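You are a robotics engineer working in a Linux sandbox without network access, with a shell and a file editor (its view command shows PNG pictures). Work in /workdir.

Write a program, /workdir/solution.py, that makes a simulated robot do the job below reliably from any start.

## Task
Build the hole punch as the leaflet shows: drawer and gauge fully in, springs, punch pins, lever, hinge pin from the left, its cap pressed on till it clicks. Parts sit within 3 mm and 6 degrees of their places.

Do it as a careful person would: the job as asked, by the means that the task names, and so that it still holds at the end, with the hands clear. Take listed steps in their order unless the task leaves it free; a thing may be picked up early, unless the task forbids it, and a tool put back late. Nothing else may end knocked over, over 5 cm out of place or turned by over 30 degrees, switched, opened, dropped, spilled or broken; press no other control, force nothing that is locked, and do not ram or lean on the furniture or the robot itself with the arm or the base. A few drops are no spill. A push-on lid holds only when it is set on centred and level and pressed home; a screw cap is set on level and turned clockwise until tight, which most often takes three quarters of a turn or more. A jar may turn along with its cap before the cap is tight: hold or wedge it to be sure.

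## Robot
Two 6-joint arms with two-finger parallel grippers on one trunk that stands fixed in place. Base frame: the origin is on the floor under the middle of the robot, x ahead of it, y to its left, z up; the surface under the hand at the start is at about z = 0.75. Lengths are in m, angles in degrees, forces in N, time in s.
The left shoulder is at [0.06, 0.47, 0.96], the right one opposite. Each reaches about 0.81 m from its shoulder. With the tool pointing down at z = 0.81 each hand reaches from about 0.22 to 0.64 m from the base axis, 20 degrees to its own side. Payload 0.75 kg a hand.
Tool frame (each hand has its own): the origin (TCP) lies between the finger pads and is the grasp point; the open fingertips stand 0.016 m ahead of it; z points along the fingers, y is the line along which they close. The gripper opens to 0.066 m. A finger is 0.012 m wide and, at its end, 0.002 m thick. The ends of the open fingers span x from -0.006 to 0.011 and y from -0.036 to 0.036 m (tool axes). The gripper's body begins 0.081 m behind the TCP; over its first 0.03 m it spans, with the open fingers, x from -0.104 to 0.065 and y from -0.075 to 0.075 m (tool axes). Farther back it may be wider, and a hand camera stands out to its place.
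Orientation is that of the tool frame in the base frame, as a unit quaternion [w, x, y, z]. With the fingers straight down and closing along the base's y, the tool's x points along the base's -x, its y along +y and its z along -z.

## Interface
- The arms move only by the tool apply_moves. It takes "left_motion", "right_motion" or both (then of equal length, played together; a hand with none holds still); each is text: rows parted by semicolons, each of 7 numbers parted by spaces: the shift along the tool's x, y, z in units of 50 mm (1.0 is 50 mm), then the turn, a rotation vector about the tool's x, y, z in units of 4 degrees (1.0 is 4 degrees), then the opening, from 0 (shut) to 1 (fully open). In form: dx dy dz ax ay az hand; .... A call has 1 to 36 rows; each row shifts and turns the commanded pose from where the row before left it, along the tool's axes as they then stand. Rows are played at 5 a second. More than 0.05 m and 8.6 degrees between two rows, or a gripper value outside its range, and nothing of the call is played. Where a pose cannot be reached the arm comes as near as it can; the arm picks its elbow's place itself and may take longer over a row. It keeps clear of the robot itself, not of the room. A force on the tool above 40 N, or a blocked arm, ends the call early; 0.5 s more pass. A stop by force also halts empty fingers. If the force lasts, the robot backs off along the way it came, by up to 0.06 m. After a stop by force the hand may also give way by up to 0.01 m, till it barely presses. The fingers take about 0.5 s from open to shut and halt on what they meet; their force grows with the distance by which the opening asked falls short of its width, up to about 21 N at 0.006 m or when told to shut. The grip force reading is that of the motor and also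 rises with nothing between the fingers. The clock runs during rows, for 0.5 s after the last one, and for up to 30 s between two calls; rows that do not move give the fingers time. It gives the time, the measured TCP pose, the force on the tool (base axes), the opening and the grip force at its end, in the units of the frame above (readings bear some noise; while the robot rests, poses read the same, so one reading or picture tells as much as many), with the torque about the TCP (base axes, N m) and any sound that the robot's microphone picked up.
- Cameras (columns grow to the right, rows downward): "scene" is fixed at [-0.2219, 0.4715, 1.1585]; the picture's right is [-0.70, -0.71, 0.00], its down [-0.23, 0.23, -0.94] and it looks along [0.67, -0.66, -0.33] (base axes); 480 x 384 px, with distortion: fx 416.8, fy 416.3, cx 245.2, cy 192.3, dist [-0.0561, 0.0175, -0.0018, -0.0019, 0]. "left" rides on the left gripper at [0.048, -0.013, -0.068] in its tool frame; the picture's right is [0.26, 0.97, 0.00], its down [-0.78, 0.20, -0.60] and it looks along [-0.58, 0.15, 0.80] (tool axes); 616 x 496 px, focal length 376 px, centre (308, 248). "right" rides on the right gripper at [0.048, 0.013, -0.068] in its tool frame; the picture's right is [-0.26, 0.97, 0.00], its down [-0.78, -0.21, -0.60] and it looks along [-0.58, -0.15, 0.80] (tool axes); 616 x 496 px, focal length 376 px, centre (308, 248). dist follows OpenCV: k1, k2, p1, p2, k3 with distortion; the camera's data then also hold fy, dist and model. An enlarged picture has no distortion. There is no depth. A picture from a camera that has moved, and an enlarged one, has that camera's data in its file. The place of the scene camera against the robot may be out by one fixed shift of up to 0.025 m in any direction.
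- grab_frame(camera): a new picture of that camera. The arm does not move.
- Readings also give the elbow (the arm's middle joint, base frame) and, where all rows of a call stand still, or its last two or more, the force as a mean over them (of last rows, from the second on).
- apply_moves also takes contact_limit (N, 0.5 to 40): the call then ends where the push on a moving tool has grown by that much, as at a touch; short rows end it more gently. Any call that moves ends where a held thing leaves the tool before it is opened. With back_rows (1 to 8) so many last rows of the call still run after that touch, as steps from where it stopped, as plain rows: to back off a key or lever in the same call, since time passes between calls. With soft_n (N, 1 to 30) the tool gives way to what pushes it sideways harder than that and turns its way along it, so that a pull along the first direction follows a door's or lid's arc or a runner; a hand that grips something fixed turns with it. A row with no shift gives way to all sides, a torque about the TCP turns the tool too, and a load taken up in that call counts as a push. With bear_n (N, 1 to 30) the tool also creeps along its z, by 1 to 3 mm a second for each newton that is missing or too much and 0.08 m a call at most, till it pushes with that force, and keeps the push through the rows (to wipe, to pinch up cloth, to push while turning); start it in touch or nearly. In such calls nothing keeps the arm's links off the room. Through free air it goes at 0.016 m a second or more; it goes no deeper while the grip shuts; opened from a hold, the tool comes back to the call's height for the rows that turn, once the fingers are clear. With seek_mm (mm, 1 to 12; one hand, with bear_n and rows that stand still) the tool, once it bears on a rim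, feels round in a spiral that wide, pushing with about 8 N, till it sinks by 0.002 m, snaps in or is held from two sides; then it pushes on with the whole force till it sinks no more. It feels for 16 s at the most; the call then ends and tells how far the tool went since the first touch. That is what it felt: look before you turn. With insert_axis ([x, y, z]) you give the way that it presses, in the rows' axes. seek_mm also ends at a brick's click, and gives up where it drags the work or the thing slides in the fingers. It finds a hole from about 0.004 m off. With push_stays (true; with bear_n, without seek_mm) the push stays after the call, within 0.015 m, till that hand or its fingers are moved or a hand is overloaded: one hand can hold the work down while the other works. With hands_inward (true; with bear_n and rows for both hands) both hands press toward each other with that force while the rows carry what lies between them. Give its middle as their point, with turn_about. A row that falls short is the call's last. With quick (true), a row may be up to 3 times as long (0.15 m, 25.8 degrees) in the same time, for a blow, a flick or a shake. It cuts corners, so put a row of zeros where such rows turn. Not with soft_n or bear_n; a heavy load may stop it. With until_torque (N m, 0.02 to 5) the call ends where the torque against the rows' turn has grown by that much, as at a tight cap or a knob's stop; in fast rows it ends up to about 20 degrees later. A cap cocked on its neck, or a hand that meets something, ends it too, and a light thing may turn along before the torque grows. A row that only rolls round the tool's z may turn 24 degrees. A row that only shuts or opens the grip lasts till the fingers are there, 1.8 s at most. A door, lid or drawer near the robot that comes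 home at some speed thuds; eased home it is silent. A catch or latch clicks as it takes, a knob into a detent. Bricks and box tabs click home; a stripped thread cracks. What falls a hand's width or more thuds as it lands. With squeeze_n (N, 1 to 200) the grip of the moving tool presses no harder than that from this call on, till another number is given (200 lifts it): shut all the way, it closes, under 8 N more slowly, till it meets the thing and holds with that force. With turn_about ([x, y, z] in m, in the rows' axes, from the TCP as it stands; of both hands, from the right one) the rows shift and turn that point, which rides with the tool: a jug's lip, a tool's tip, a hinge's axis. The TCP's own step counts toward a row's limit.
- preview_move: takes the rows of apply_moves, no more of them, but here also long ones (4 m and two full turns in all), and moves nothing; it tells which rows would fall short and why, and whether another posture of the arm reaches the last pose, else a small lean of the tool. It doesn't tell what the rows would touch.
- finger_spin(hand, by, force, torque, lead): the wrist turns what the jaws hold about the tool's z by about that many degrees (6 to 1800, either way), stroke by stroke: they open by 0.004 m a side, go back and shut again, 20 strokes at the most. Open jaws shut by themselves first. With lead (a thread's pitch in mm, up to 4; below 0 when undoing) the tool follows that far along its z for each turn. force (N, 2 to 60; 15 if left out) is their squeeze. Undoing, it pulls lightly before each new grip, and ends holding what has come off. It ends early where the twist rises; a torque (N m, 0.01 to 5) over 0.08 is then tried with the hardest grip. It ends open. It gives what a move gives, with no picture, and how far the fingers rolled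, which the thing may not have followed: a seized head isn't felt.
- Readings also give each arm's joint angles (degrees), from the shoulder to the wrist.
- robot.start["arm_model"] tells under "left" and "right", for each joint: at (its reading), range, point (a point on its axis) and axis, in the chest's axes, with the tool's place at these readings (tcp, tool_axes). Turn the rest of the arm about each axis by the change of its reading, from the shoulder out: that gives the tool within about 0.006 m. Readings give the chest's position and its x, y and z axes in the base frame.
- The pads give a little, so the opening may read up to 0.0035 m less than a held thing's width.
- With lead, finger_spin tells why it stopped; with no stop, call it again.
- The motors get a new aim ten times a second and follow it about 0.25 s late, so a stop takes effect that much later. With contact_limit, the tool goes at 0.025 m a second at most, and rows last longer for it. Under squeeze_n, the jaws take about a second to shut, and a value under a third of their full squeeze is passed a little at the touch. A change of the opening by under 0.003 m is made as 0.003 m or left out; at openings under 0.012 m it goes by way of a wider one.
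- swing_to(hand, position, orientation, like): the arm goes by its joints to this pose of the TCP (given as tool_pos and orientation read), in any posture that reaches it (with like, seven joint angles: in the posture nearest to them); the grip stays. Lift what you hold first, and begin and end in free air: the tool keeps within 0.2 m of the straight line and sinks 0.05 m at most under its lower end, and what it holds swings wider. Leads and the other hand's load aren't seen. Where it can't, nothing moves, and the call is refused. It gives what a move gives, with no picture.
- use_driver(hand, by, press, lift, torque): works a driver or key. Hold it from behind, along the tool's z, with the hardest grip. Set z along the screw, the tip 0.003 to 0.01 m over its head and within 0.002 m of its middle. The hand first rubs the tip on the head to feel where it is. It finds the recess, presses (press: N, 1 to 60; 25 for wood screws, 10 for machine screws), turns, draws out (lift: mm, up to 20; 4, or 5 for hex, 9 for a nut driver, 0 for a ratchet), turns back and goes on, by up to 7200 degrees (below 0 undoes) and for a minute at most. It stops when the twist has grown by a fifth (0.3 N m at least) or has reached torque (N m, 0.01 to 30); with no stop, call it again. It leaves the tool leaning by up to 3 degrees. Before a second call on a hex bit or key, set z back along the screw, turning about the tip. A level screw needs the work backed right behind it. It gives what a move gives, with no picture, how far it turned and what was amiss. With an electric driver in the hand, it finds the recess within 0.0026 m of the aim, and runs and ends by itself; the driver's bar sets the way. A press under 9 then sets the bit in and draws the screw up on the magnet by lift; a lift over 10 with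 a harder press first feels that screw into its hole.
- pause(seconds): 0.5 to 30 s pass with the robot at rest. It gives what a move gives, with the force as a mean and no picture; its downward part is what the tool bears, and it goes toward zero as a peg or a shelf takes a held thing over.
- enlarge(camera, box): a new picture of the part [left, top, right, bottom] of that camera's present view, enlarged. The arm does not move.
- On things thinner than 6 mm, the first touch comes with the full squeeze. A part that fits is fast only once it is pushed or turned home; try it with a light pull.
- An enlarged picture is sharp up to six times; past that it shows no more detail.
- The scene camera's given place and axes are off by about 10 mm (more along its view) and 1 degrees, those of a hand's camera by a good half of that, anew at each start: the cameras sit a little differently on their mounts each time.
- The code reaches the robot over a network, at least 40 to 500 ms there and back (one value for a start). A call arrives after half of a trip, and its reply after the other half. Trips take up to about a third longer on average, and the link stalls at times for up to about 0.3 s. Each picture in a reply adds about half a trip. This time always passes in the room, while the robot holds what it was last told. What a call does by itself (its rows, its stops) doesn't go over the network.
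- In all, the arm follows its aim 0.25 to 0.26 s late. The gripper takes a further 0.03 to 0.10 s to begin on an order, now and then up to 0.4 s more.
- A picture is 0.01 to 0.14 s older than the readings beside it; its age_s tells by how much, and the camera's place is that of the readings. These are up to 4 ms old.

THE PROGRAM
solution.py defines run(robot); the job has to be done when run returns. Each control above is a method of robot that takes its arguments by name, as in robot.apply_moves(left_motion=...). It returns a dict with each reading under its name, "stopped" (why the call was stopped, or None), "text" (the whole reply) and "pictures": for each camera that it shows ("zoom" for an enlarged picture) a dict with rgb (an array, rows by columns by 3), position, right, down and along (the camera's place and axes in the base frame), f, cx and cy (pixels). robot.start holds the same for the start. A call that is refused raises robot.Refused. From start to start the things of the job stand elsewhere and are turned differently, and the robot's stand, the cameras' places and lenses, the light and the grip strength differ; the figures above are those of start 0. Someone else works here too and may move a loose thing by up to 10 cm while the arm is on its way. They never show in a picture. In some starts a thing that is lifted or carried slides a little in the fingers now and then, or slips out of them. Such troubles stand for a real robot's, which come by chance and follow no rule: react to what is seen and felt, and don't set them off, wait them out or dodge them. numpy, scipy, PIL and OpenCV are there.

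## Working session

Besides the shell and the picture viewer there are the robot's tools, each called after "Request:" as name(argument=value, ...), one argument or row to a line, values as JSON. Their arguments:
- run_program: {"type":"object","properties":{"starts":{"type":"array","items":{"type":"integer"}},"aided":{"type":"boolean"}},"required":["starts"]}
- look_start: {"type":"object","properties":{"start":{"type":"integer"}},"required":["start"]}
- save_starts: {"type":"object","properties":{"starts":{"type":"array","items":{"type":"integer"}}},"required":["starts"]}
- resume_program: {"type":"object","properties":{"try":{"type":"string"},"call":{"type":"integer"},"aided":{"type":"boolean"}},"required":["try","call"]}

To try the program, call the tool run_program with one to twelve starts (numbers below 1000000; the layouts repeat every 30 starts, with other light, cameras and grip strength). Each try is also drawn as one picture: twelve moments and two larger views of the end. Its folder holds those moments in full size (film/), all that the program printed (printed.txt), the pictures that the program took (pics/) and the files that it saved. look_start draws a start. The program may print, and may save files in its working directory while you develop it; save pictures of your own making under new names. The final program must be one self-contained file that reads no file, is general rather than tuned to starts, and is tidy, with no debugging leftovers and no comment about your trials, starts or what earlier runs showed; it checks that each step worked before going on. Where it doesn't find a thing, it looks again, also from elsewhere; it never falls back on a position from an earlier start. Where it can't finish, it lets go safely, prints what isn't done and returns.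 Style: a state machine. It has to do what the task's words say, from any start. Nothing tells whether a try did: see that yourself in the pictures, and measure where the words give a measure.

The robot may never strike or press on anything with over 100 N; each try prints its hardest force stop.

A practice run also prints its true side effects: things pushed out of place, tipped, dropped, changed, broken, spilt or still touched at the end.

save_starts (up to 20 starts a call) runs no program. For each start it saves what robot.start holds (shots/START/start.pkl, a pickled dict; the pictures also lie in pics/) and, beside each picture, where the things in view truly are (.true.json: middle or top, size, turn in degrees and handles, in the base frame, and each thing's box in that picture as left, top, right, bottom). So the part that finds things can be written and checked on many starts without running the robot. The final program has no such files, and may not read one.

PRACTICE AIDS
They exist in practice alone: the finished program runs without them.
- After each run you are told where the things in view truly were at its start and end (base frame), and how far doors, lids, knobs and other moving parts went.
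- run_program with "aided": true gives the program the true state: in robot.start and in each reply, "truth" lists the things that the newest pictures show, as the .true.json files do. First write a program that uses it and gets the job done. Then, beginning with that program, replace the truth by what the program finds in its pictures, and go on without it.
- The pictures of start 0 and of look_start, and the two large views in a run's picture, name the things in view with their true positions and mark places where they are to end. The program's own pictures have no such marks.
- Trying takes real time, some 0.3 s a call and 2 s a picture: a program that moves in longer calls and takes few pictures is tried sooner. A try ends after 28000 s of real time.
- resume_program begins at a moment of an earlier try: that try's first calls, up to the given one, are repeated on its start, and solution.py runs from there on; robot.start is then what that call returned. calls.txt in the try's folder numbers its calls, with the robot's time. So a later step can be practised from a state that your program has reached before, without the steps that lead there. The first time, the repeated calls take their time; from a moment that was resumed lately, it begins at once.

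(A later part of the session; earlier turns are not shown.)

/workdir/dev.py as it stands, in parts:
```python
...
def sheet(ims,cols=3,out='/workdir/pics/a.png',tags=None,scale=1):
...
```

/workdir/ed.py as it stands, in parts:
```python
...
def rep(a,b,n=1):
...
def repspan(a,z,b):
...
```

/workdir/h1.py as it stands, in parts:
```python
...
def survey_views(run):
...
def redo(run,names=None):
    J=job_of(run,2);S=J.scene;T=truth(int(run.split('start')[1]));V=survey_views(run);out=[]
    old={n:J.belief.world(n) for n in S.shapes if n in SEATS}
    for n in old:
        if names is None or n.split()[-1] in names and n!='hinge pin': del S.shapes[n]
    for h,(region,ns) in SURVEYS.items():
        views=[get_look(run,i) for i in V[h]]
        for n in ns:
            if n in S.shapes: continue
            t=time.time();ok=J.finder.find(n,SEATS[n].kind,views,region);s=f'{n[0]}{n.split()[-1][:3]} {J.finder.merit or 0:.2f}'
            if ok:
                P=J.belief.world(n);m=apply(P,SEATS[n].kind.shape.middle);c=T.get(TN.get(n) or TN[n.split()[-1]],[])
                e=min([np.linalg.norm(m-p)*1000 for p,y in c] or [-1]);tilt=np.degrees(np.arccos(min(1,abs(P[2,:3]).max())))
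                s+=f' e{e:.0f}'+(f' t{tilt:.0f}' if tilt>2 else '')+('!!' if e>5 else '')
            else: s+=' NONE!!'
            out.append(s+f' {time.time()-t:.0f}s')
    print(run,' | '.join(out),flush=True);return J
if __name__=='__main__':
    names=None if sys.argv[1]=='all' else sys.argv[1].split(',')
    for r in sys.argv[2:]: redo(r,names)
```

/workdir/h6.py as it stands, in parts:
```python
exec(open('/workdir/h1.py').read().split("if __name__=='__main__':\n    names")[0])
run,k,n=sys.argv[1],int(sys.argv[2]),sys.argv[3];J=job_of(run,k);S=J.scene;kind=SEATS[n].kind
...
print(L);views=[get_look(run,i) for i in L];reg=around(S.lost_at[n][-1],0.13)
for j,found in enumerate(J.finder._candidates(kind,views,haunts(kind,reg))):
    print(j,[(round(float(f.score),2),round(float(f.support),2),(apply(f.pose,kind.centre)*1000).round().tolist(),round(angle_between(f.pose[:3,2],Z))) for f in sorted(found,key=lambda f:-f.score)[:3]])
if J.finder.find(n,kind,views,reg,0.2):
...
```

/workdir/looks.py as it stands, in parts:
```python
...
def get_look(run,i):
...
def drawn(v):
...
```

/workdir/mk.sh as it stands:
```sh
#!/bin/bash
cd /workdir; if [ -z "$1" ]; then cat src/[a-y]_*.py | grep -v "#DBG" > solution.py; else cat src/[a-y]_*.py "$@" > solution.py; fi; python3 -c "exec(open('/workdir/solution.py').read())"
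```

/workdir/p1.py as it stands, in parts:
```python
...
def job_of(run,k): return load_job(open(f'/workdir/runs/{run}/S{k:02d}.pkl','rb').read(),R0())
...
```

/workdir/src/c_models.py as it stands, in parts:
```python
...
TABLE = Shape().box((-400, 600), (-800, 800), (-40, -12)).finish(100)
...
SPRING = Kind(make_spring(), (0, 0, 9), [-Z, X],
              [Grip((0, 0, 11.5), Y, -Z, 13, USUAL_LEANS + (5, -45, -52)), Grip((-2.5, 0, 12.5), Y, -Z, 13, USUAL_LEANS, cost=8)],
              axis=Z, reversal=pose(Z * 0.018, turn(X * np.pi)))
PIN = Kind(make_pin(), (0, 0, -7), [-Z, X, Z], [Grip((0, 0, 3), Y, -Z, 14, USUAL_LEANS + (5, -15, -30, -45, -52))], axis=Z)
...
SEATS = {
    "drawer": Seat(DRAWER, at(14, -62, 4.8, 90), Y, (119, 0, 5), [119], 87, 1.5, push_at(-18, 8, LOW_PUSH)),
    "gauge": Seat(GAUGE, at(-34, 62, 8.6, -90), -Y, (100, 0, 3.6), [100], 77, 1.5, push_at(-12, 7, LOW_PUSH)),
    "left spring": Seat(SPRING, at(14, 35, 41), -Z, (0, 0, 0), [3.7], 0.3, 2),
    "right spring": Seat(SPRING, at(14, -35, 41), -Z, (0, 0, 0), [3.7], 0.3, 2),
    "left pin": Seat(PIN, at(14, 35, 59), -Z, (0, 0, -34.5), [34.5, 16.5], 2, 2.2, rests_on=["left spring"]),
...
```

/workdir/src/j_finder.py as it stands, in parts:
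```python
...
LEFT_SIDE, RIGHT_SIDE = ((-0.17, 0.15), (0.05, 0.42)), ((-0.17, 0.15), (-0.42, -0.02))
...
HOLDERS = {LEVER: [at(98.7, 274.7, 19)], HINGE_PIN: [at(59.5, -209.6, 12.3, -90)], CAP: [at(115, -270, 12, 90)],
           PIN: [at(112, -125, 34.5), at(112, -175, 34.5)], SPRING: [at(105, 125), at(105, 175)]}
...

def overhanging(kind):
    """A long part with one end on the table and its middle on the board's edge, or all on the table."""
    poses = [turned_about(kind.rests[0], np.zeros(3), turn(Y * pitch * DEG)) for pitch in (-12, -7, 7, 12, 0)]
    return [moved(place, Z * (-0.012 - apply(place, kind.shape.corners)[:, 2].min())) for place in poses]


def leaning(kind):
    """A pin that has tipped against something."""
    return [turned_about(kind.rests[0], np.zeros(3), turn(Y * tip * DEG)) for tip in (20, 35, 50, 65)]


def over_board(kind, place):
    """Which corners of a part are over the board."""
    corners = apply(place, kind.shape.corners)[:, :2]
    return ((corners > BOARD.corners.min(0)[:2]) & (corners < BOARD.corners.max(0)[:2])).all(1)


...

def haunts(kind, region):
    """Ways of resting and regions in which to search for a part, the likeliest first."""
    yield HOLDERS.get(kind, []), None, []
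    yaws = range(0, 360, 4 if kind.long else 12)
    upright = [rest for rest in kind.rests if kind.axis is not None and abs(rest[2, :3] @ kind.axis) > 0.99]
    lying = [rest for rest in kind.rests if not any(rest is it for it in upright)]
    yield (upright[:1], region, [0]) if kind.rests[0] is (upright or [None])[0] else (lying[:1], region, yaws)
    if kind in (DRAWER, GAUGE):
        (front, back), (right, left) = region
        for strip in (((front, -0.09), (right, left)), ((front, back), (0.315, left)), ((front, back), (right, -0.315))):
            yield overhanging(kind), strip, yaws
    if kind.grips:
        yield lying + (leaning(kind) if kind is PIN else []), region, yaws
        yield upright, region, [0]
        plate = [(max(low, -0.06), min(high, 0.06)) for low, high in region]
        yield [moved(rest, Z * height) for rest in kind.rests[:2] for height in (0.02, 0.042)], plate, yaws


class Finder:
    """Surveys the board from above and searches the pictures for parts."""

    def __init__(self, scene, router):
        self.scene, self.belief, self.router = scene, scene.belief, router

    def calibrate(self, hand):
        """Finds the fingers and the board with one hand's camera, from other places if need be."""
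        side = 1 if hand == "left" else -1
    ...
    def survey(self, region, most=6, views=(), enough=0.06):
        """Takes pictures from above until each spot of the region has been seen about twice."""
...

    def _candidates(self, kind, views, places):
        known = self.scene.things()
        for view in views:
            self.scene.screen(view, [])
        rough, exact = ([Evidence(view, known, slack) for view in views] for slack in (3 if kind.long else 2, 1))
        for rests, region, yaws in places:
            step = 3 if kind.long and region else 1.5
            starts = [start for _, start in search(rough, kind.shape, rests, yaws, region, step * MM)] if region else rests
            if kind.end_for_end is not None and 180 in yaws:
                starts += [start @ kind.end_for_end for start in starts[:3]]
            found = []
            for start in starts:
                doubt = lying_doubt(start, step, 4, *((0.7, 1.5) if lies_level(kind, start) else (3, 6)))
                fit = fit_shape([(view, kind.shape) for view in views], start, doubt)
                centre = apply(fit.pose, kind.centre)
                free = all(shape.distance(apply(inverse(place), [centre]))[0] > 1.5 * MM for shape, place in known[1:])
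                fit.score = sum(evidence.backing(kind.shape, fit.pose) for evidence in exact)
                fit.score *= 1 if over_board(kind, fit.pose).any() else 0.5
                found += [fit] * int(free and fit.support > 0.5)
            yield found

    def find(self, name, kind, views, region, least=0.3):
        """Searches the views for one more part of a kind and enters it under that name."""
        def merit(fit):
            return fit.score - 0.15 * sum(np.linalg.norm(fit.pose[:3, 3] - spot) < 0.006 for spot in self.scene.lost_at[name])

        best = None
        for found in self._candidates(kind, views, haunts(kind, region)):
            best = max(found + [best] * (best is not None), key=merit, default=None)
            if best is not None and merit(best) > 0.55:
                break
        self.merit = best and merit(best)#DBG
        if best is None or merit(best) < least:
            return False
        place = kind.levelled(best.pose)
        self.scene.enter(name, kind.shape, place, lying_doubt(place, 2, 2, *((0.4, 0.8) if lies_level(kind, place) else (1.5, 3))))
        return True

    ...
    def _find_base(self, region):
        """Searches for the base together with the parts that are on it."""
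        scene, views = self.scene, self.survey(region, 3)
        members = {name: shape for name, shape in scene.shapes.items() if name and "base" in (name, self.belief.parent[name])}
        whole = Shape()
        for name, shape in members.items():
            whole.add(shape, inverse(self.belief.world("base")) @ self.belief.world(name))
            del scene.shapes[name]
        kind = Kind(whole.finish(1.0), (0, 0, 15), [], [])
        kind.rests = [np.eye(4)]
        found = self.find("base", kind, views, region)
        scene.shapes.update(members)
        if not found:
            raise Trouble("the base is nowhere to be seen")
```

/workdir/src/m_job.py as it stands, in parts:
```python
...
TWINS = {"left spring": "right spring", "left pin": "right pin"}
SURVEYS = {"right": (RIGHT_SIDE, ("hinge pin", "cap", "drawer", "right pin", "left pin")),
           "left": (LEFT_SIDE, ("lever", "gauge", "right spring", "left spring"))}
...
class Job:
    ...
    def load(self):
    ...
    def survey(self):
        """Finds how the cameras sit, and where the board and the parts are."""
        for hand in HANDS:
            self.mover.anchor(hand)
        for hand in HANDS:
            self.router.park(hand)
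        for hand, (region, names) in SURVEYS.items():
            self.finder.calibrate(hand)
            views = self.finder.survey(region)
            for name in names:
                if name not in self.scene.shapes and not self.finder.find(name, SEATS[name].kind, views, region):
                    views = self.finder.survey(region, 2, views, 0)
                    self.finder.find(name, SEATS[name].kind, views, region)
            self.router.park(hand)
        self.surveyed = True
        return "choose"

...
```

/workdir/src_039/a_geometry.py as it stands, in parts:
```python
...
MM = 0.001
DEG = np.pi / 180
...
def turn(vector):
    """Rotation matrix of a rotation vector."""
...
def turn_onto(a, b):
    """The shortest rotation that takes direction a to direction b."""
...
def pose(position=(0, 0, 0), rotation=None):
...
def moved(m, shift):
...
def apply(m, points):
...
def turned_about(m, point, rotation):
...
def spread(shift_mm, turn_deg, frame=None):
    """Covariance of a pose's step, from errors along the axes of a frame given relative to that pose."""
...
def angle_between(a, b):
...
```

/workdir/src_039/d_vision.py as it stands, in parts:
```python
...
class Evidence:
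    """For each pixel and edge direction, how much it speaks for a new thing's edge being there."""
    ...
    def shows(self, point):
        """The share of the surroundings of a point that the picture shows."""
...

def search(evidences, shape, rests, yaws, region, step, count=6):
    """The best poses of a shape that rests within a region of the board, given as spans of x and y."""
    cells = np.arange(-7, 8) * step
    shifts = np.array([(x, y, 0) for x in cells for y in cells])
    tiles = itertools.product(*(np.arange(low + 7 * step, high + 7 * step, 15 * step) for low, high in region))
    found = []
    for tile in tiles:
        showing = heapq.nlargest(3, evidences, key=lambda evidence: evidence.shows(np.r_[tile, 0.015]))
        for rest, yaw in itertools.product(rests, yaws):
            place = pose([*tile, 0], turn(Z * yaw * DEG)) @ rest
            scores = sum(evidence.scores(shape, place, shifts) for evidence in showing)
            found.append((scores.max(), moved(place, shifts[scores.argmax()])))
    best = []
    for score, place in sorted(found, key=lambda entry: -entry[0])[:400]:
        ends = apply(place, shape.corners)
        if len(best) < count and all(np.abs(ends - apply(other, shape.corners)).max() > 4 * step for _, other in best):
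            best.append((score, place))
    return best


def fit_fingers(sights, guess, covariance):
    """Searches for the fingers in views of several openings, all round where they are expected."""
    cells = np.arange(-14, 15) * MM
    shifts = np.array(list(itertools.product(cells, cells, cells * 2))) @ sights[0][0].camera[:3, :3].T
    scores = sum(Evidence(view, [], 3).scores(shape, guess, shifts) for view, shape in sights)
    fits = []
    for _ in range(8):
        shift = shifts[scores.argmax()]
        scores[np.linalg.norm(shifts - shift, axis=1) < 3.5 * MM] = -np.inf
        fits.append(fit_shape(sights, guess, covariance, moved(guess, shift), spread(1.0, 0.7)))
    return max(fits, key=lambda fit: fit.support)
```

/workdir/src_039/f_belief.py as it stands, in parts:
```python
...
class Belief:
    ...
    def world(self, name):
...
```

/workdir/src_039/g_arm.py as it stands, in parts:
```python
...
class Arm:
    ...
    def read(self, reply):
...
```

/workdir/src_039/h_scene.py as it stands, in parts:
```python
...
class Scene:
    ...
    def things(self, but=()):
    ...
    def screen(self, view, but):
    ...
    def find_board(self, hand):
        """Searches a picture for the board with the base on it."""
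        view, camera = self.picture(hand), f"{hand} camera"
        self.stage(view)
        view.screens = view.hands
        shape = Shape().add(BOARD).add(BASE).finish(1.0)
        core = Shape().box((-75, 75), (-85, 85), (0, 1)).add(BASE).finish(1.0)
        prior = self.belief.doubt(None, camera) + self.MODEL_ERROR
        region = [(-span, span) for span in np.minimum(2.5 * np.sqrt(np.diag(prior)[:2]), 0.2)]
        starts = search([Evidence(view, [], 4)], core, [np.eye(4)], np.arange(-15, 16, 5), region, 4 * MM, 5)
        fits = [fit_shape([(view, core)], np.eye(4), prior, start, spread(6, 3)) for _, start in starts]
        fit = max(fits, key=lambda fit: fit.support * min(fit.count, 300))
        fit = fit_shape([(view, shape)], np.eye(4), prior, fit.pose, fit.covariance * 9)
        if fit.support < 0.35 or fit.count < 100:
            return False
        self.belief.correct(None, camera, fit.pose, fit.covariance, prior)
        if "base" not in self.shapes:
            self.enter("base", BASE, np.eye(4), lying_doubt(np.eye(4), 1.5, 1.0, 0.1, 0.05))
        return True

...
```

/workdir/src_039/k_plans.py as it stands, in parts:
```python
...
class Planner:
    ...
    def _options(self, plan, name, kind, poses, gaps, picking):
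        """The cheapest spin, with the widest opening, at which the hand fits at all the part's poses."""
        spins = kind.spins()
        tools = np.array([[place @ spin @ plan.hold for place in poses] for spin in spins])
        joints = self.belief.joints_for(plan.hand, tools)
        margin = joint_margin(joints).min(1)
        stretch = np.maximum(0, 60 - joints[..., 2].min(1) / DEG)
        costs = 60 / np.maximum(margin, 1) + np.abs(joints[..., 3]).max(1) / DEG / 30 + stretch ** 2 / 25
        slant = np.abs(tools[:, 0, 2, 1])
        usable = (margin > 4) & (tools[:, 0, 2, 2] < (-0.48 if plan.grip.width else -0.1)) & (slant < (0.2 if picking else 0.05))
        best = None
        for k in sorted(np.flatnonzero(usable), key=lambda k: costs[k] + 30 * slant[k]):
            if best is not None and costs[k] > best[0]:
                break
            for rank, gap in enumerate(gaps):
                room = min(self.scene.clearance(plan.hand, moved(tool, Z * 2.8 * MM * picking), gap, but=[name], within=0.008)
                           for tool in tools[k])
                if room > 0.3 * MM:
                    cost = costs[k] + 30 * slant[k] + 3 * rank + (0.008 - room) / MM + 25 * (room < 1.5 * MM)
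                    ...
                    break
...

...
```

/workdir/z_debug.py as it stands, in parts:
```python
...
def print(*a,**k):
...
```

```bash
cd /workdir; grep -H "find cap" runs/039_*/out.txt runs/040_*/out.txt | cut -c6-140; for r in 036_start0 036_start5 037_start35 038_start38 038_start52 039_start50; do echo == $r; grep -E "PRINT" runs/$r/out.txt | cut -c1-150; grep -B30 "STOPPED.*left the tool" runs/$r/out.txt | grep "====" | tail -2; done
```

```text
039_start33/out.txt:[22] find cap [ 114.81 -270.11   11.73] [ 0.21 -0.61 91.69] merit 1.2682089674617576 cpu 6
039_start45/out.txt:[22] find cap [ 114.99 -269.79   11.77] [ 0.22 -0.25 90.33] merit 1.0895955580913148 cpu 6
039_start50/out.txt:[23] find cap [ -62.71 -315.4     5.56] [-0.08 -0.22 -0.58] merit 0.5945517760780462 cpu 12
039_start50/out.txt:[522] find cap False merit 0.4036559866362645 cpu 147
039_start50/out.txt:[530] find cap False merit 0.4036559866362645 cpu 165
039_start50/out.txt:[536] find cap [ 114.89 -270.05   11.51] [ 0.22 -0.35 90.51] merit 0.7377695963582472 cpu 167
039_start51/out.txt:[22] find cap [ 114.93 -270.15   11.5 ] [ 0.14 -0.35 90.6 ] merit 1.2418411602701773 cpu 6
039_start54/out.txt:[22] find cap [ 114.88 -269.92   11.52] [ 0.53 -0.41 90.74] merit 1.1179107456274107 cpu 6
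039_start71/out.txt:[22] find cap [ 114.6  -270.21   11.73] [ 0.01 -0.1  90.99] merit 0.7006047701452919 cpu 5
039_start78/out.txt:[22] find cap [ 114.85 -270.21   11.46] [ 0.31 -0.59 92.14] merit 1.3505435132470207 cpu 5
039_start95/out.txt:[22] find cap [ 114.99 -270.04   11.66] [ 0.09 -0.09 90.84] merit 1.3957590380889604 cpu 6
040_start125/out.txt:[23] find cap [ 115.12 -269.99   11.84] [ 0.07 -0.06 89.9 ] merit 1.2493952162991648 cpu 6
040_start42/out.txt:[22] find cap [ 114.96 -269.98   11.96] [ 0.21 -0.46 90.65] merit 1.0926561555824825 cpu 6
040_start43/out.txt:[23] find cap [ 115.01 -269.79   11.65] [ 0.34 -0.13 89.92] merit 1.1069279294573178 cpu 5
040_start44/out.txt:[23] find cap [ 114.9  -269.92   11.98] [ 0.25 -0.29 90.53] merit 1.0272953715482378 cpu 5
040_start47/out.txt:[22] find cap [ 114.92 -269.7    11.69] [-0.02 -0.68 90.36] merit 0.8764523385035974 cpu 6
040_start49/out.txt:[22] find cap [ 114.91 -269.84   11.66] [ 0.28 -0.35 90.05] merit 1.1006038331957488 cpu 5
040_start55/out.txt:[22] find cap [ 115.13 -269.88   11.52] [ 0.   -0.33 90.12] merit 0.6504983431186635 cpu 6
040_start58/out.txt:[23] find cap [ -77.14 -309.28    5.99] [  -0.36   -0.04 -120.26] merit 0.7696839514958381 cpu 15
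040_start58/out.txt:[525] find cap [ 114.61 -269.97   11.86] [ 0.05 -0.02 90.02] merit 0.6514933443559378 cpu 132
040_start59/out.txt:[22] find cap [ 114.98 -269.95   11.69] [ 0.21 -0.07 89.78] merit 1.2268125455387788 cpu 6
040_start63/out.txt:[22] find cap [ 114.86 -269.79   12.08] [ 0.04 -0.06 89.91] merit 0.5382160569846741 cpu 25
040_start81/out.txt:[22] find cap [ -64.76 -303.14    5.89] [-0.1  -0.21 -0.42] merit 0.711997949197572 cpu 15
040_start81/out.txt:[659] find cap [ 114.55 -270.23   11.82] [ 0.31 -0.17 90.97] merit 0.9569967717660322 cpu 146
040_start84/out.txt:[22] find cap [ 114.9  -270.26   11.72] [ 0.41 -0.24 91.42] merit 0.9264400200769389 cpu 5
== 036_start0
[115] PRINT Trouble in pick: the robot stopped: stopped in row 11 (left hand): the held thing left the tool; the commanded pose is now the measured on
[139] PRINT Trouble in pick: the robot stopped: stopped in row 9 (left hand): the held thing left the tool; the commanded pose is now the measured one
[554] PRINT The hole punch is built.
[128] ==== S13 choose gauge ('left', 20) cpu 81 t 318.3
[128] ==== S14 pick gauge ('left', 20) cpu 81 t 318.3
== 036_start5
[57] PRINT Trouble in insert: the right hand was stopped on its way: stopped in row 5 (right hand): the held thing left the tool; the commanded pose i
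[235] PRINT Trouble in check: the left spring is not on the base
[255] PRINT Trouble in relay: there is no way to take the left spring
[286] PRINT Trouble in locate: the left spring is nowhere to be seen
[292] PRINT Not done: left spring, right spring, left pin, right pin, lever, hinge pin, cap
[42] ==== S03 pick drawer ('right', 12) cpu 70 t 138.4
[53] ==== S04 insert drawer ('right', 12) cpu 71 t 159.8
== 037_start35
[56] PRINT Trouble in pick: the robot stopped: stopped in row 8 (right hand): the held thing left the tool; the commanded pose is now the measured one
[80] PRINT Trouble in pick: the robot stopped: stopped in row 9 (right hand): the held thing left the tool; the commanded pose is now the measured one
[232] PRINT Trouble in insert: the left spring is not as it should be
[250] PRINT Trouble in insert: the left spring is not as it should be
[258] PRINT Not done: left spring, right spring, left pin, right pin, lever, hinge pin, cap
[69] ==== S07 choose drawer ('right', 12) cpu 132 t 233.2
[69] ==== S08 pick drawer ('right', 12) cpu 132 t 233.2
== 038_start38
[329] PRINT Trouble in relay: the left hand was stopped on its way: stopped in row 24 (left hand): the held thing left the tool; the commanded pose is
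[562] PRINT The hole punch is built.
[315] ==== S30 choose right pin ('right', 20) cpu 164 t 674.9
[315] ==== S31 relay lever None cpu 164 t 674.9
== 038_start52
[127] PRINT Trouble in insert: the left hand was stopped on its way: stopped in row 7 (left hand): the held thing left the tool; the commanded pose is
[608] PRINT The hole punch is built.
[111] ==== S09 pick gauge ('left', 20) cpu 127 t 331.5
[125] ==== S10 insert gauge ('left', 20) cpu 128 t 365.1
== 039_start50
[376] PRINT Trouble in pick: the robot stopped: stopped in row 7 (right hand): the held thing left the tool; the commanded pose is now the measured on
[510] PRINT Trouble in relay: there is no way to take the cap
[641] PRINT The hole punch is built.
[364] ==== S32 choose lever ('left', 12) cpu 104 t 704.1
[364] ==== S33 pick lever ('right', 12) cpu 104 t 704.1
```

```bash
cd /workdir; cp -r src src_040; cat > e23.py <<'EOF'
from ed import *
rep('("hinge pin", "cap", "drawer", "right pin", "left pin")','("hinge pin", "drawer", "cap", "right pin", "left pin")')
repspan('def search(evidences, shape, rests','    best = []\n','''def search(evidences, shape, rests, yaws, region, step, count=6, settle=None):
    """The best poses of a shape that rests within a region of the board, given as spans of x and y.

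    settle gives, for a pose on the bare board, the pose on whatever is there instead, or None.
    """
    half = 3 if settle else 7
    cells = np.arange(-half, half + 1) * step
    shifts = np.array([(x, y, 0) for x in cells for y in cells])
    tiles = itertools.product(*(np.arange(low, high, len(cells) * step) + half * step for low, high in region))
    found = []
    for tile in tiles:
        showing = heapq.nlargest(3, evidences, key=lambda evidence: evidence.shows(np.r_[tile, 0.015]))
        places = [pose([*tile, 0], turn(Z * yaw * DEG)) @ rest for rest, yaw in itertools.product(rests, yaws)]
        for place in map(settle, places) if settle else places:
            if place is not None:
                scores = sum(evidence.scores(shape, place, shifts) for evidence in showing)
                found.append((scores.max(), moved(place, shifts[scores.argmax()])))
''')
repspan('def overhanging(kind):','def leaning(kind):','''class Ground:
    """A map of the heights of the known things, on which a part can come to rest."""
    CELL, REACH = 0.002, 0.7

    def __init__(self, things, kind):
        self.kind, self.points = kind, kind.shape.feelers[::len(kind.shape.feelers) // 150 + 1]
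        self.heights = np.full((round(2 * self.REACH / self.CELL),) * 2, TABLE.corners[:, 2].max())
        pieces = [apply(place, corners) for shape, place in things for corners in shape.pieces]
        for corners in sorted(pieces, key=lambda corners: corners[:, 2].max()):
            cv2.fillConvexPoly(self.heights, cv2.convexHull(self.cells(corners)), corners[:, 2].max())

    def cells(self, points):
        return np.round((points[:, :2] + self.REACH) / self.CELL).astype(np.int32)

    def settle(self, place):
        """How the part sinks and tips when it is let down there; None on the bare board, or if it would topple."""
        centre, points = apply(place, self.kind.centre), apply(place, self.points)
        column, row = self.cells(points).T
        heights = self.heights[row, column]
        if np.abs(heights).max() < 1.5 * MM:
            return None
        planes = ConvexHull(np.vstack([np.c_[(points - centre)[:, :2], heights - points[:, 2]], -Z])).equations
        planes = planes[planes[:, 2] > 0.01]
        lifts = -planes[:, 3] / planes[:, 2]
        normal, lift = planes[lifts.argmin(), :3], lifts.min()
        if normal[2] < 0.75 or (normal[2] > 0.999 and abs(lift) < 1.5 * MM):
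            return None
        return moved(turned_about(place, centre, turn_onto(Z, normal)), Z * lift)


''')
repspan('def haunts(kind, region):','class Finder:','''def haunts(kind, region, things):
    """Ways of resting, regions and headings in which to search for a part, the likeliest first."""
    yield HOLDERS.get(kind, []), None, [], None
    yaws = range(0, 360, 4 if kind.long else 12)
    upright = [rest for rest in kind.rests if kind.axis is not None and abs(rest[2, :3] @ kind.axis) > 0.99]
    lying = [rest for rest in kind.rests if not any(rest is it for it in upright)]
    ways = [(upright[:1], [0])] if kind.rests[0] is (upright or [None])[0] else [(lying[:1], yaws)]
    yield ways[0][0], region, ways[0][1], None
    if kind.grips:
        settle = Ground(things, kind).settle
        yield ways[0][0], region, ways[0][1], settle
        yield lying + (leaning(kind) if kind is PIN else []), region, yaws, None
        yield upright, region, [0], None
        yield [rest for rest in lying if rest is not kind.rests[0]], region, yaws, settle


''')
rep('''        for rests, region, yaws in places:
            step = 3 if kind.long and region else 1.5
            starts = [start for _, start in search(rough, kind.shape, rests, yaws, region, step * MM)] if region else rests
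''','''        for rests, region, yaws, settle in places:
            step = 3 if kind.long and region else 1.5
            starts = [start for _, start in search(rough, kind.shape, rests, yaws, region, step * MM, 6, settle)] if region else rests
''')
rep('haunts(kind, region)):','haunts(kind, region, self.scene.things())):')
EOF
python3 e23.py; sed -i 's/haunts(kind,reg))/haunts(kind,reg,S.things()))/; s/^    print(j,/    print(j,round(time.process_time()),/' h6.py; ./mk.sh z_debug.py; time python3 h6.py 040_start59 43 lever
```

```text
[204, 205, 206]
0 2 []
1 7 []
2 19 [(1.03, 0.72, [-89.0, -1.0, 16.0], 18), (1.03, 0.72, [-89.0, -1.0, 16.0], 18), (1.03, 0.72, [-89.0, -1.0, 16.0], 18)]
3 24 []
4 24 []
5 24 []
[-66.94  -0.62  29.1 ] [  0.1  -17.77   1.63] [-0.31 -0.01  0.95]
[('right', 12, 6), ('right', 4, 10), ('right', 20, 10), ('right', -10, 15), ('right', -20, 21), ('right', 28, 23)] [('right', 12, 4), ('right', 20, 7), ('left', 12, 8), ('right', 4, 9), ('left', 20, 10), ('right', 28, 12), ('left', 4, 13), ('right', -10, 14), ('right', -20, 17), ('left', -10, 18), ('left', 28, 20), ('left', -20, 21)]
[] []
real	0m37.871s
user	0m41.974s
sys	0m0.158s
```

```bash
cd /workdir; cat > e24.py <<'EOF'
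from ed import *
repspan('def search(evidences, shape, rests','def fit_fingers(','''def turned_round(rests, yaws):
    return [pose(rotation=turn(Z * yaw * DEG)) @ rest for rest in rests for yaw in yaws]


def search(evidences, shape, rests, region, step, settle=None):
    """The best few poses of a shape that rests within a region of the board, given as spans of x and y.

    settle turns a pose on the bare board into the one on whatever is there instead, or into None.
    """
    half = 3 if settle else 7
    cells = np.arange(-half, half + 1) * step
    shifts = np.array([(x, y, 0) for x in cells for y in cells])
    found, best = [], []
    for tile in itertools.product(*(np.arange(low, high, len(cells) * step) + half * step for low, high in region)):
        showing = heapq.nlargest(3, evidences, key=lambda evidence: evidence.shows(np.r_[tile, 0.015]))
        for rest in rests:
            place = settle(moved(rest, (*tile, 0))) if settle else moved(rest, (*tile, 0))
            if place is not None:
                scores = sum(evidence.scores(shape, place, shifts) for evidence in showing)
                found.append((scores.max(), moved(place, shifts[scores.argmax()])))
    for _, place in heapq.nlargest(400, found, key=lambda entry: entry[0]):
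        ends = apply(place, shape.corners)
        if len(best) < 6 and all(np.abs(ends - apply(other, shape.corners)).max() > 4 * step for other in best):
            best.append(place)
    return best


''')
rep('''core, [np.eye(4)], np.arange(-15, 16, 5), region, 4 * MM, 5)''','''core, turned_round([np.eye(4)], range(-15, 16, 5)), region, 4 * MM)''')
rep('spread(6, 3)) for _, start in starts]','spread(6, 3)) for start in starts]')
repspan('def leaning(kind):','def over_board(','''def leaning(kind):
    """A pin can tip against something."""
    return [turned_about(kind.rests[0], np.zeros(3), turn(Y * tip * DEG)) for tip in (20, 35, 50, 65) if kind is PIN]


''')
repspan('def haunts(kind, region, things):','class Finder:','')
repspan('    def _candidates(self, kind, views, places):','            found = []\n','''    def _starts(self, kind, evidences, region):
        """Rough poses for a part, in rounds: in its holder, the usual way up on the board, any way up on anything."""
        def sought(rests, settle=None):
            upright = [kind.axis is not None and abs(rest[2, :3] @ kind.axis) > 0.99 for rest in rests]
            rests = [place for rest, stands in zip(rests, upright)
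                     for place in turned_round([rest], [0] if stands else range(0, 360, 4 if kind.long else 12))]
            starts = search(evidences, kind.shape, rests, region, (3 if kind.long else 1.5) * MM, settle)
            return starts + [start @ kind.end_for_end for start in starts[:3] if kind.end_for_end is not None]

        yield HOLDERS.get(kind, []), 1.5
        slack = 3 if kind.long else 1.5
        yield sought(kind.rests[:1]), slack
        if kind.grips:
            yield sought(kind.rests[1:] + leaning(kind)) + sought(kind.rests, Ground(self.scene.things(), kind).settle), slack

    def _candidates(self, kind, views, region):
        known = self.scene.things()
        for view in views:
            self.scene.screen(view, [])
        rough, exact = ([Evidence(view, known, slack) for view in views] for slack in (3 if kind.long else 2, 1))
        for starts, step in self._starts(kind, rough, region):
''')
rep('haunts(kind, region, self.scene.things())):','region):')
EOF
python3 e24.py; sed -i 's/haunts(kind,reg,S.things()))/reg)/' h6.py; ./mk.sh z_debug.py; sed -n 1,60p src/j_finder.py; ls runs | tr '\n' ' '
```

```text
# ---------------------------------------------------------------- finding the parts

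LEFT_SIDE, RIGHT_SIDE = ((-0.17, 0.15), (0.05, 0.42)), ((-0.17, 0.15), (-0.42, -0.02))
EVERYWHERE = ((-0.19, 0.17), (-0.43, 0.43))
HOLDERS = {LEVER: [at(98.7, 274.7, 19)], HINGE_PIN: [at(59.5, -209.6, 12.3, -90)], CAP: [at(115, -270, 12, 90)],
           PIN: [at(112, -125, 34.5), at(112, -175, 34.5)], SPRING: [at(105, 125), at(105, 175)]}


def around(point, reach):
    return tuple((c - reach, c + reach) for c in point[:2])


class Ground:
    """A map of the heights of the known things, on which a part can come to rest."""
    CELL, REACH = 0.002, 0.7

    def __init__(self, things, kind):
        self.kind, self.points = kind, kind.shape.feelers[::len(kind.shape.feelers) // 150 + 1]
        self.heights = np.full((round(2 * self.REACH / self.CELL),) * 2, TABLE.corners[:, 2].max())
        pieces = [apply(place, corners) for shape, place in things for corners in shape.pieces]
        for corners in sorted(pieces, key=lambda corners: corners[:, 2].max()):
            cv2.fillConvexPoly(self.heights, cv2.convexHull(self.cells(corners)), corners[:, 2].max())

    def cells(self, points):
        return np.round((points[:, :2] + self.REACH) / self.CELL).astype(np.int32)

    def settle(self, place):
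        """How the part sinks and tips when it is let down there; None on the bare board, or if it would topple."""
        centre, points = apply(place, self.kind.centre), apply(place, self.points)
        column, row = self.cells(points).T
        heights = self.heights[row, column]
        if np.abs(heights).max() < 1.5 * MM:
            return None
        planes = ConvexHull(np.vstack([np.c_[(points - centre)[:, :2], heights - points[:, 2]], -Z])).equations
        planes = planes[planes[:, 2] > 0.01]
        lifts = -planes[:, 3] / planes[:, 2]
        normal, lift = planes[lifts.argmin(), :3], lifts.min()
        if normal[2] < 0.75 or (normal[2] > 0.999 and abs(lift) < 1.5 * MM):
            return None
        return moved(turned_about(place, centre, turn_onto(Z, normal)), Z * lift)


def leaning(kind):
    """A pin can tip against something."""
    return [turned_about(kind.rests[0], np.zeros(3), turn(Y * tip * DEG)) for tip in (20, 35, 50, 65) if kind is PIN]


def over_board(kind, place):
    """Which corners of a part are over the board."""
    corners = apply(place, kind.shape.corners)[:, :2]
    return ((corners > BOARD.corners.min(0)[:2]) & (corners < BOARD.corners.max(0)[:2])).all(1)


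def lies_level(kind, place):
    """Whether a part stands square and wholly on the board."""
    return over_board(kind, place).all() and abs(place[2, :3]).max() > 0.999 and place[2, 3] < 0.04


class Finder:
    """Surveys the board from above and searches the pictures for parts."""
002_start1 004_start0 005_start0 005_start7 006_start0 007_start0 008_start10 008_start3 008_start4 009_start0 009_start7 010_start0 011_start0 012_start0 013_start0 013_start7 014_start0 015_start0 015_start5 016_start11 016_start18 016_start2 016_start6 016_start8 017_start0 018_start0 019_start0 020_start0 021_start0 022_start0 023_start0 024_start0 025_start0 026_start0 027_start0 028_start0 029_start0 030_start0 031_start0 032_start0 033_start0 034_start0 034_start1 035_start23 036_start0 036_start18 036_start23 036_start5 037_start32 037_start35 037_start46 037_start53 037_start56 037_start57 038_start36 038_start38 038_start39 038_start41 038_start48 038_start52 038_start65 038_start87 039_start33 039_start45 039_start50 039_start51 039_start54 039_start71 039_start78 039_start95 040_start125 040_start42 040_start43 040_start44 040_start47 040_start49 040_start55 040_start58 040_start59 040_start63 040_start81 040_start84 
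```

```bash
cd /workdir; export OMP_NUM_THREADS=1 OPENBLAS_NUM_THREADS=1; (timeout 560 python3 h1.py all 038_start36 038_start41 038_start87 037_start32 039_start71 040_start81 039_start50 > h1a.txt 2>&1 &) ; timeout 560 python3 h1.py all 038_start38 038_start48 037_start53 039_start33 039_start78 040_start63 040_start58 > h1b.txt 2>&1; sleep 5; cat h1a.txt h1b.txt
```

```text
038_start36 hpin 1.11 e1 1s | ddra 1.82 e2 t10 9s | ccap 0.65 e0 1s | rpin 1.05 e0 1s | lpin 0.70 e1 1s | llev 1.37 e0 1s | ggau 1.64 e1 7s | rspr 0.88 e1 1s | lspr 0.55 e1 1s
038_start41 hpin 0.91 e3 1s | ddra 2.02 e2 t9 9s | ccap 1.14 e0 1s | rpin 1.19 e0 1s | lpin 0.41 e1 46s | llev 1.28 e1 1s | ggau 2.06 e1 7s | rspr 0.96 e1 1s | lspr 0.59 e0 1s
038_start87 hpin 1.46 e2 1s | ddra 3.01 e1 9s | ccap 1.92 e1 1s | rpin 0.91 e1 1s | lpin 1.34 e1 2s | llev 1.48 e1 1s | ggau 2.05 e1 7s | rspr 0.45 e1 18s | lspr 0.38 e242!! 18s
037_start32 hpin 0.88 e1 1s | ddra 1.15 e2 8s | ccap 0.89 e1 1s | rpin 0.79 e1 1s | lpin 0.55 e1 46s | llev 1.68 e1 1s | ggau 1.98 e1 t13 7s | rspr 0.80 e0 1s | lspr 0.55 e1 1s
039_start71 hpin 1.01 e2 1s | ddra 1.28 e2 t10 8s | ccap 0.70 e0 1s | rpin 1.48 e1 1s | lpin 0.47 e1 43s | llev 1.30 e1 1s | ggau 1.65 e1 7s | rspr 1.01 e1 1s | lspr 0.84 e1 1s
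038_start38 hpin 0.75 e3 1s | ddra 3.08 e1 9s | ccap 2.15 e0 1s | rpin 0.71 e1 1s | lpin 1.33 e1 2s | llev 1.18 e1 1s | ggau 1.83 e0 t11 7s | rspr 0.61 e1 1s | lspr 0.58 e0 1s
038_start48 hpin 0.97 e3 1s | ddra 2.24 e1 9s | ccap 1.20 e0 1s | rpin 1.67 e1 1s | lpin 1.21 e1 t43 48s | llev 1.39 e0 1s | ggau 1.26 e1 t9 7s | rspr 1.23 e1 1s | lspr 0.83 e1 1s
037_start53 hpin 1.12 e1 1s | ddra 2.14 e1 9s | ccap 0.84 e0 1s | rpin 1.11 e1 1s | lpin 0.91 e1 1s | llev 1.37 e1 1s | ggau 1.31 e1 7s | rspr 1.03 e1 1s | lspr 0.82 e0 1s
039_start33 hpin 1.10 e2 1s | ddra 1.79 e2 9s | ccap 1.26 e0 1s | rpin 0.88 e0 1s | lpin 0.50 e1 47s | llev 1.25 e1 1s | ggau 1.45 e1 t8 7s | rspr 0.69 e1 1s | lspr 0.61 e1 1s
039_start78 hpin 0.86 e3 1s | ddra 2.02 e2 8s | ccap 1.32 e1 1s | rpin 1.57 e0 1s | lpin 0.83 e1 t42 45s | llev 1.12 e1 1s | ggau 1.85 e1 t10 7s | rspr 1.03 e1 1s | lspr 0.91 e1 1s
040_start63 hpin 1.38 e2 1s | ddra 2.29 e1 8s | ccap 0.55 e0 19s | rpin 1.10 e1 1s | lpin 0.97 e0 1s | llev 1.30 e1 1s | ggau 1.03 e0 t8 7s | rspr 0.95 e0 1s | lspr 0.83 e0 1s
040_start58 hpin 1.12 e1 1s | ddra 2.07 e2 8s | ccap 0.55 e0 1s | rpin 1.09 e1 1s | lpin 0.98 e1 1s | llev 1.22 e1 1s | ggau 1.72 e0 7s | rspr 0.66 e0 1s | lspr 0.64 e1 1s
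```

```bash
cd /workdir; tail -2 h1a.txt; grep -E "find .*spring|PRINT" runs/038_start87/out.txt | cut -c1-160; grep "find .*spring" runs/0{36,37,38,39,40}_start{57,87}/out.txt 2>/dev/null | cut -c1-170; python3 - <<'EOF'
import json,glob
for f in glob.glob('/workdir/shots/27/pics/*scene*.true.json'):
    for t in json.load(open(f))['things']:
        if 'spring' in t['name'] or 'base' in t['name']: print(t)
EOF
```

```text
040_start81 hpin 1.24 e3 t3 1s | ddra 2.23 e2 8s | ccap 0.52 e0 19s | rpin 1.10 e1 1s | lpin 1.20 e0 1s | llev 1.39 e1 1s | ggau 2.03 e-1 6s | rspr 0.78 e0 1s | lspr 0.67 e1 1s
039_start50 hpin 1.03 e2 1s | ddra 2.28 e2 8s | ccap 0.42 e0 18s | rpin 0.96 e1 1s | lpin 0.94 e0 1s | llev 1.25 e1 1s | ggau 1.89 e0 7s | rspr 0.92 e1 1s | lspr 0.92 e1 1s
[43] find right spring [78.01 85.56  0.02] [-0.27  0.4   0.29] merit 0.42242822 cpu 124
[43] find left spring [102.33 108.9   -0.06] [0.07 0.11 0.27] merit 0.41852924 cpu 133
[623] PRINT The hole punch is built.
runs/037_start57/out.txt:[39] find right spring [88.04 81.02  6.35] [-114.1    24.4   113.83] merit 0.61092067 cpu 78
runs/037_start57/out.txt:[39] find left spring [103.29 108.84   0.07] [0.02 0.24 0.18] merit 0.55138814 cpu 87
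runs/037_start57/out.txt:[228] find right spring False merit 0.20372158288955688 cpu 123
runs/037_start57/out.txt:[234] find right spring [77.23 86.07  0.3 ] [-0.41  0.05  0.13] merit 0.561187207698822 cpu 133
runs/038_start87/out.txt:[43] find right spring [78.01 85.56  0.02] [-0.27  0.4   0.29] merit 0.42242822 cpu 124
runs/038_start87/out.txt:[43] find left spring [102.33 108.9   -0.06] [0.07 0.11 0.27] merit 0.41852924 cpu 133
{'name': 'return spring', 'centre': [0.403, -0.014, 0.772], 'size': [0.013, 0.013, 0.018], 'yaw': 90.0, 'tilt': 8, 'foot_top_z': [0.762, 0.782], 'box': [163, 264, 170, 275]}
{'name': 'return spring', 'centre': [0.429, 0.008, 0.771], 'size': [0.013, 0.013, 0.018], 'yaw': -55.0, 'tilt': 0, 'foot_top_z': [0.762, 0.78], 'box': [145, 264, 153, 275]}
{'name': 'punch base', 'centre': [0.325, -0.1, 0.806], 'size': [0.124, 0.116, 0.086], 'yaw': -90.0, 'tilt': 0, 'foot_top_z': [0.763, 0.849], 'box': [183, 218, 269, 288]}
```

```bash
cd /workdir; cat > h7.py <<'EOF'
exec(open('/workdir/h1.py').read().split("if __name__=='__main__':\n    names")[0])
run=sys.argv[1];J=job_of(run,2);S=J.scene;V=survey_views(run)
for n in('right spring','left spring'): del S.shapes[n]
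views=[get_look(run,i) for i in V['left']];print(V['left'])
for n in('right spring','left spring'):
    for j,found in enumerate(J.finder._candidates(SPRING,views,LEFT_SIDE)):
        print(j,[(round(float(f.score),2),round(float(f.support),2),(apply(f.pose,SPRING.centre)*1000).round().tolist(),round(angle_between(f.pose[:3,2],Z))) for f in sorted(found,key=lambda f:-f.score)[:5]])
    J.finder.find(n,SPRING,views,LEFT_SIDE)
for v in views:
    for n in('right spring','left spring'): v.d['things'][n]=J.belief.world(n)
sheet([drawn(v) for v in views],2,scale=1)
EOF
python3 h7.py 038_start87
```

```text
[8, 9, 10, 11]
0 []
1 [(0.45, 0.66, [104.0, 109.0, 9.0], 0), (0.36, 0.56, [78.0, 85.0, 9.0], 0)]
2 [(0.35, 0.51, [-45.0, 259.0, 14.0], 84), (0.26, 0.6, [-49.0, 273.0, 10.0], 91), (0.22, 0.56, [-75.0, 318.0, 10.0], 92), (0.2, 0.58, [-49.0, 273.0, 9.0], 92), (0.13, 0.58, [106.0, 107.0, 6.0], 90)]
0 []
1 [(0.36, 0.56, [78.0, 85.0, 9.0], 0)]
2 [(0.35, 0.51, [-45.0, 259.0, 14.0], 84), (0.26, 0.6, [-49.0, 273.0, 10.0], 91), (0.22, 0.56, [-75.0, 318.0, 10.0], 92), (0.2, 0.58, [-49.0, 273.0, 9.0], 92), (0.12, 0.64, [79.0, 84.0, 6.0], 90)]
```

View /workdir/pics/a.png

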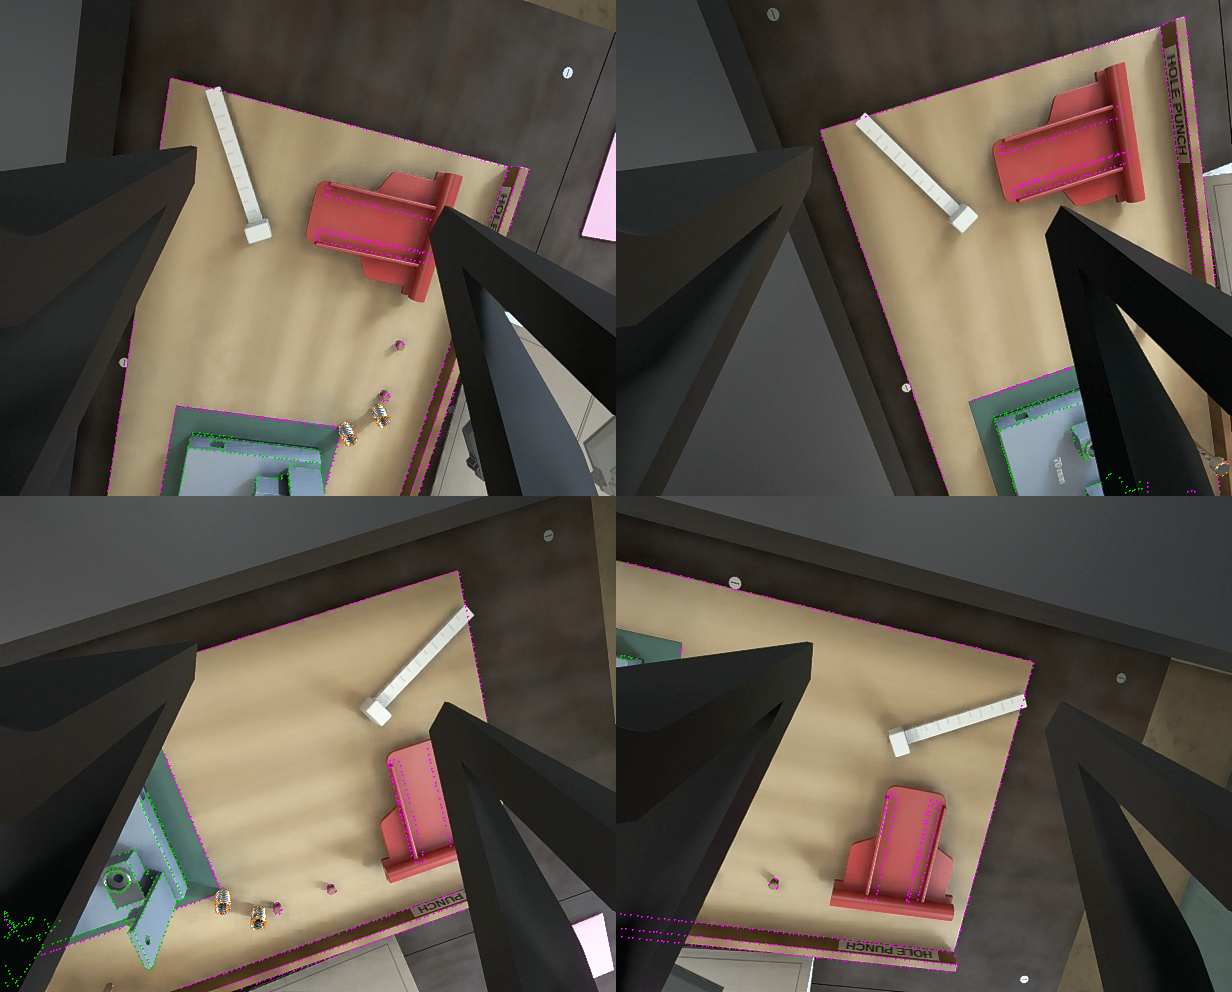

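```bash
cd /workdir; cat > e25.py <<'EOF'
from ed import *
rep('''                if name not in self.scene.shapes and not self.finder.find(name, SEATS[name].kind, views, region):
                    views = self.finder.survey(region, 2, views, 0)
                    self.finder.find(name, SEATS[name].kind, views, region)
''','''                if name not in self.scene.shapes and not self.finder.find(name, SEATS[name].kind, views, region, 0.5):
                    views = self.finder.survey(region, 2, views, 0)
                    self.finder.find(name, SEATS[name].kind, views, region, 0.3)
''')
rep('def find(self, name, kind, views, region, least=0.3):','def find(self, name, kind, views, region, least):')
rep('found = self.find("base", kind, views, region)','found = self.find("base", kind, views, region, 0.3)')
rep('(slant < (0.2 if picking else 0.05))','(slant < (0.4 if picking else 0.05))')
EOF
python3 e25.py; sed -i 's/J.finder.find(n,SEATS\[n\].kind,views,region)/J.finder.find(n,SEATS[n].kind,views,region,0.3)/' h1.py; sed -i 's/time.process_time()-DBG\[.t0.\]>900/time.process_time()-DBG["t0"]>1500/' z_debug.py; cat res.sh; sed -n 405,442p runs/040_start59/calls.txt | cut -c1-110 | tail -12
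```

```text
#!/bin/bash
# res.sh RUN K [extra files]: build a solution that resumes from state K of RUN
cd /workdir; r=$1; k=$2; shift 2; ./mk.sh z_debug.py "$@"
python3 - <<P
import base64,zlib
open('solution.py','a').write("\nRESUME=%r\n"%base64.b64encode(zlib.compress(open('runs/$r/S$k.pkl','rb').read())))
P
grep "==== S$k" runs/$r/out.txt
431 853.6 s enlarge
432 858.7 s apply_moves
433 863.5 s apply_moves
434 863.7 s grab_frame
435 864.5 s enlarge
436 870.0 s apply_moves
437 875.7 s apply_moves
438 875.9 s grab_frame
439 881.9 s apply_moves
440 886.3 s apply_moves
441 886.5 s grab_frame
442 891.6 s apply_moves
```

```bash
cd /workdir; ./res.sh 040_start59 43
```

```text
[439] ==== S43 locate lever ('left', 20) cpu 114 t 881.9
```

Request:
resume_program(
  try="040_start59",
  call=439,
)

```text
start 59: the program ran to its end; ended at 1329 s after 224 calls; force stops 0; side effects: none; picture: runs/041_start59/film.png
truly, at the start (base frame, m): chip drawer middle [0.274, -0.378, 0.771], turned 66.0 degrees; paper gauge middle [0.243, 0.213, 0.773], turned -90.0 degrees; return spring middle [0.456, 0.032, 0.771], turned 3.0 degrees; punch pin middle [0.437, -0.175, 0.783], turned -90.0 degrees; return spring middle [0.407, 0.139, 0.771], turned 14.0 degrees; punch pin middle [0.437, -0.225, 0.783], turned -90.0 degrees; punch lever middle [0.379, 0.225, 0.779], turned -90.0 degrees; hinge pin middle [0.384, -0.316, 0.774], turned 0.0 degrees; pin cap middle [0.44, -0.328, 0.774], turned -157.0 degrees; punch base middle [0.325, -0.05, 0.806], turned -90.0 degrees; punch parts board middle [0.345, -0.05, 0.765], turned -90.0 degrees; punch leaflet middle [0.6, -0.063, 0.883], turned -89.0 degrees; index card middle [0.61, 0.32, 0.751],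 turned -87.0 degrees
truly, at the end (base frame, m): paper gauge middle [0.292, -0.034, 0.782], turned -90.0 degrees; return spring middle [0.34, -0.085, 0.812], turned -142.0 degrees; punch pin middle [0.34, -0.016, 0.808], turned -49.0 degrees; return spring middle [0.339, -0.017, 0.812], turned 110.0 degrees; punch pin middle [0.341, -0.086, 0.808], turned -73.0 degrees; punch lever middle [0.325, -0.052, 0.838], turned -90.0 degrees; hinge pin middle [0.37, -0.051, 0.84], turned -180.0 degrees; punch base middle [0.326, -0.051, 0.806], turned -90.0 degrees; punch parts board middle [0.345, -0.05, 0.765], turned -90.0 degrees
truly, parts that move: manila folder cover turns from 0 (shut) to 182 (open) degrees: -0 at the start, -0 to -0 on the way, -0 at the end; white-clipped folder cover turns from 0 (shut) to 182 (open) degrees: -0 at the start, -0 to -0 on the way, -0 at the end; navy folder cover turns from 0 (shut) to 182 (open) degrees: -0 at the start, -0 to -0 on the way, -0 at the end
The hole punch is built.
```

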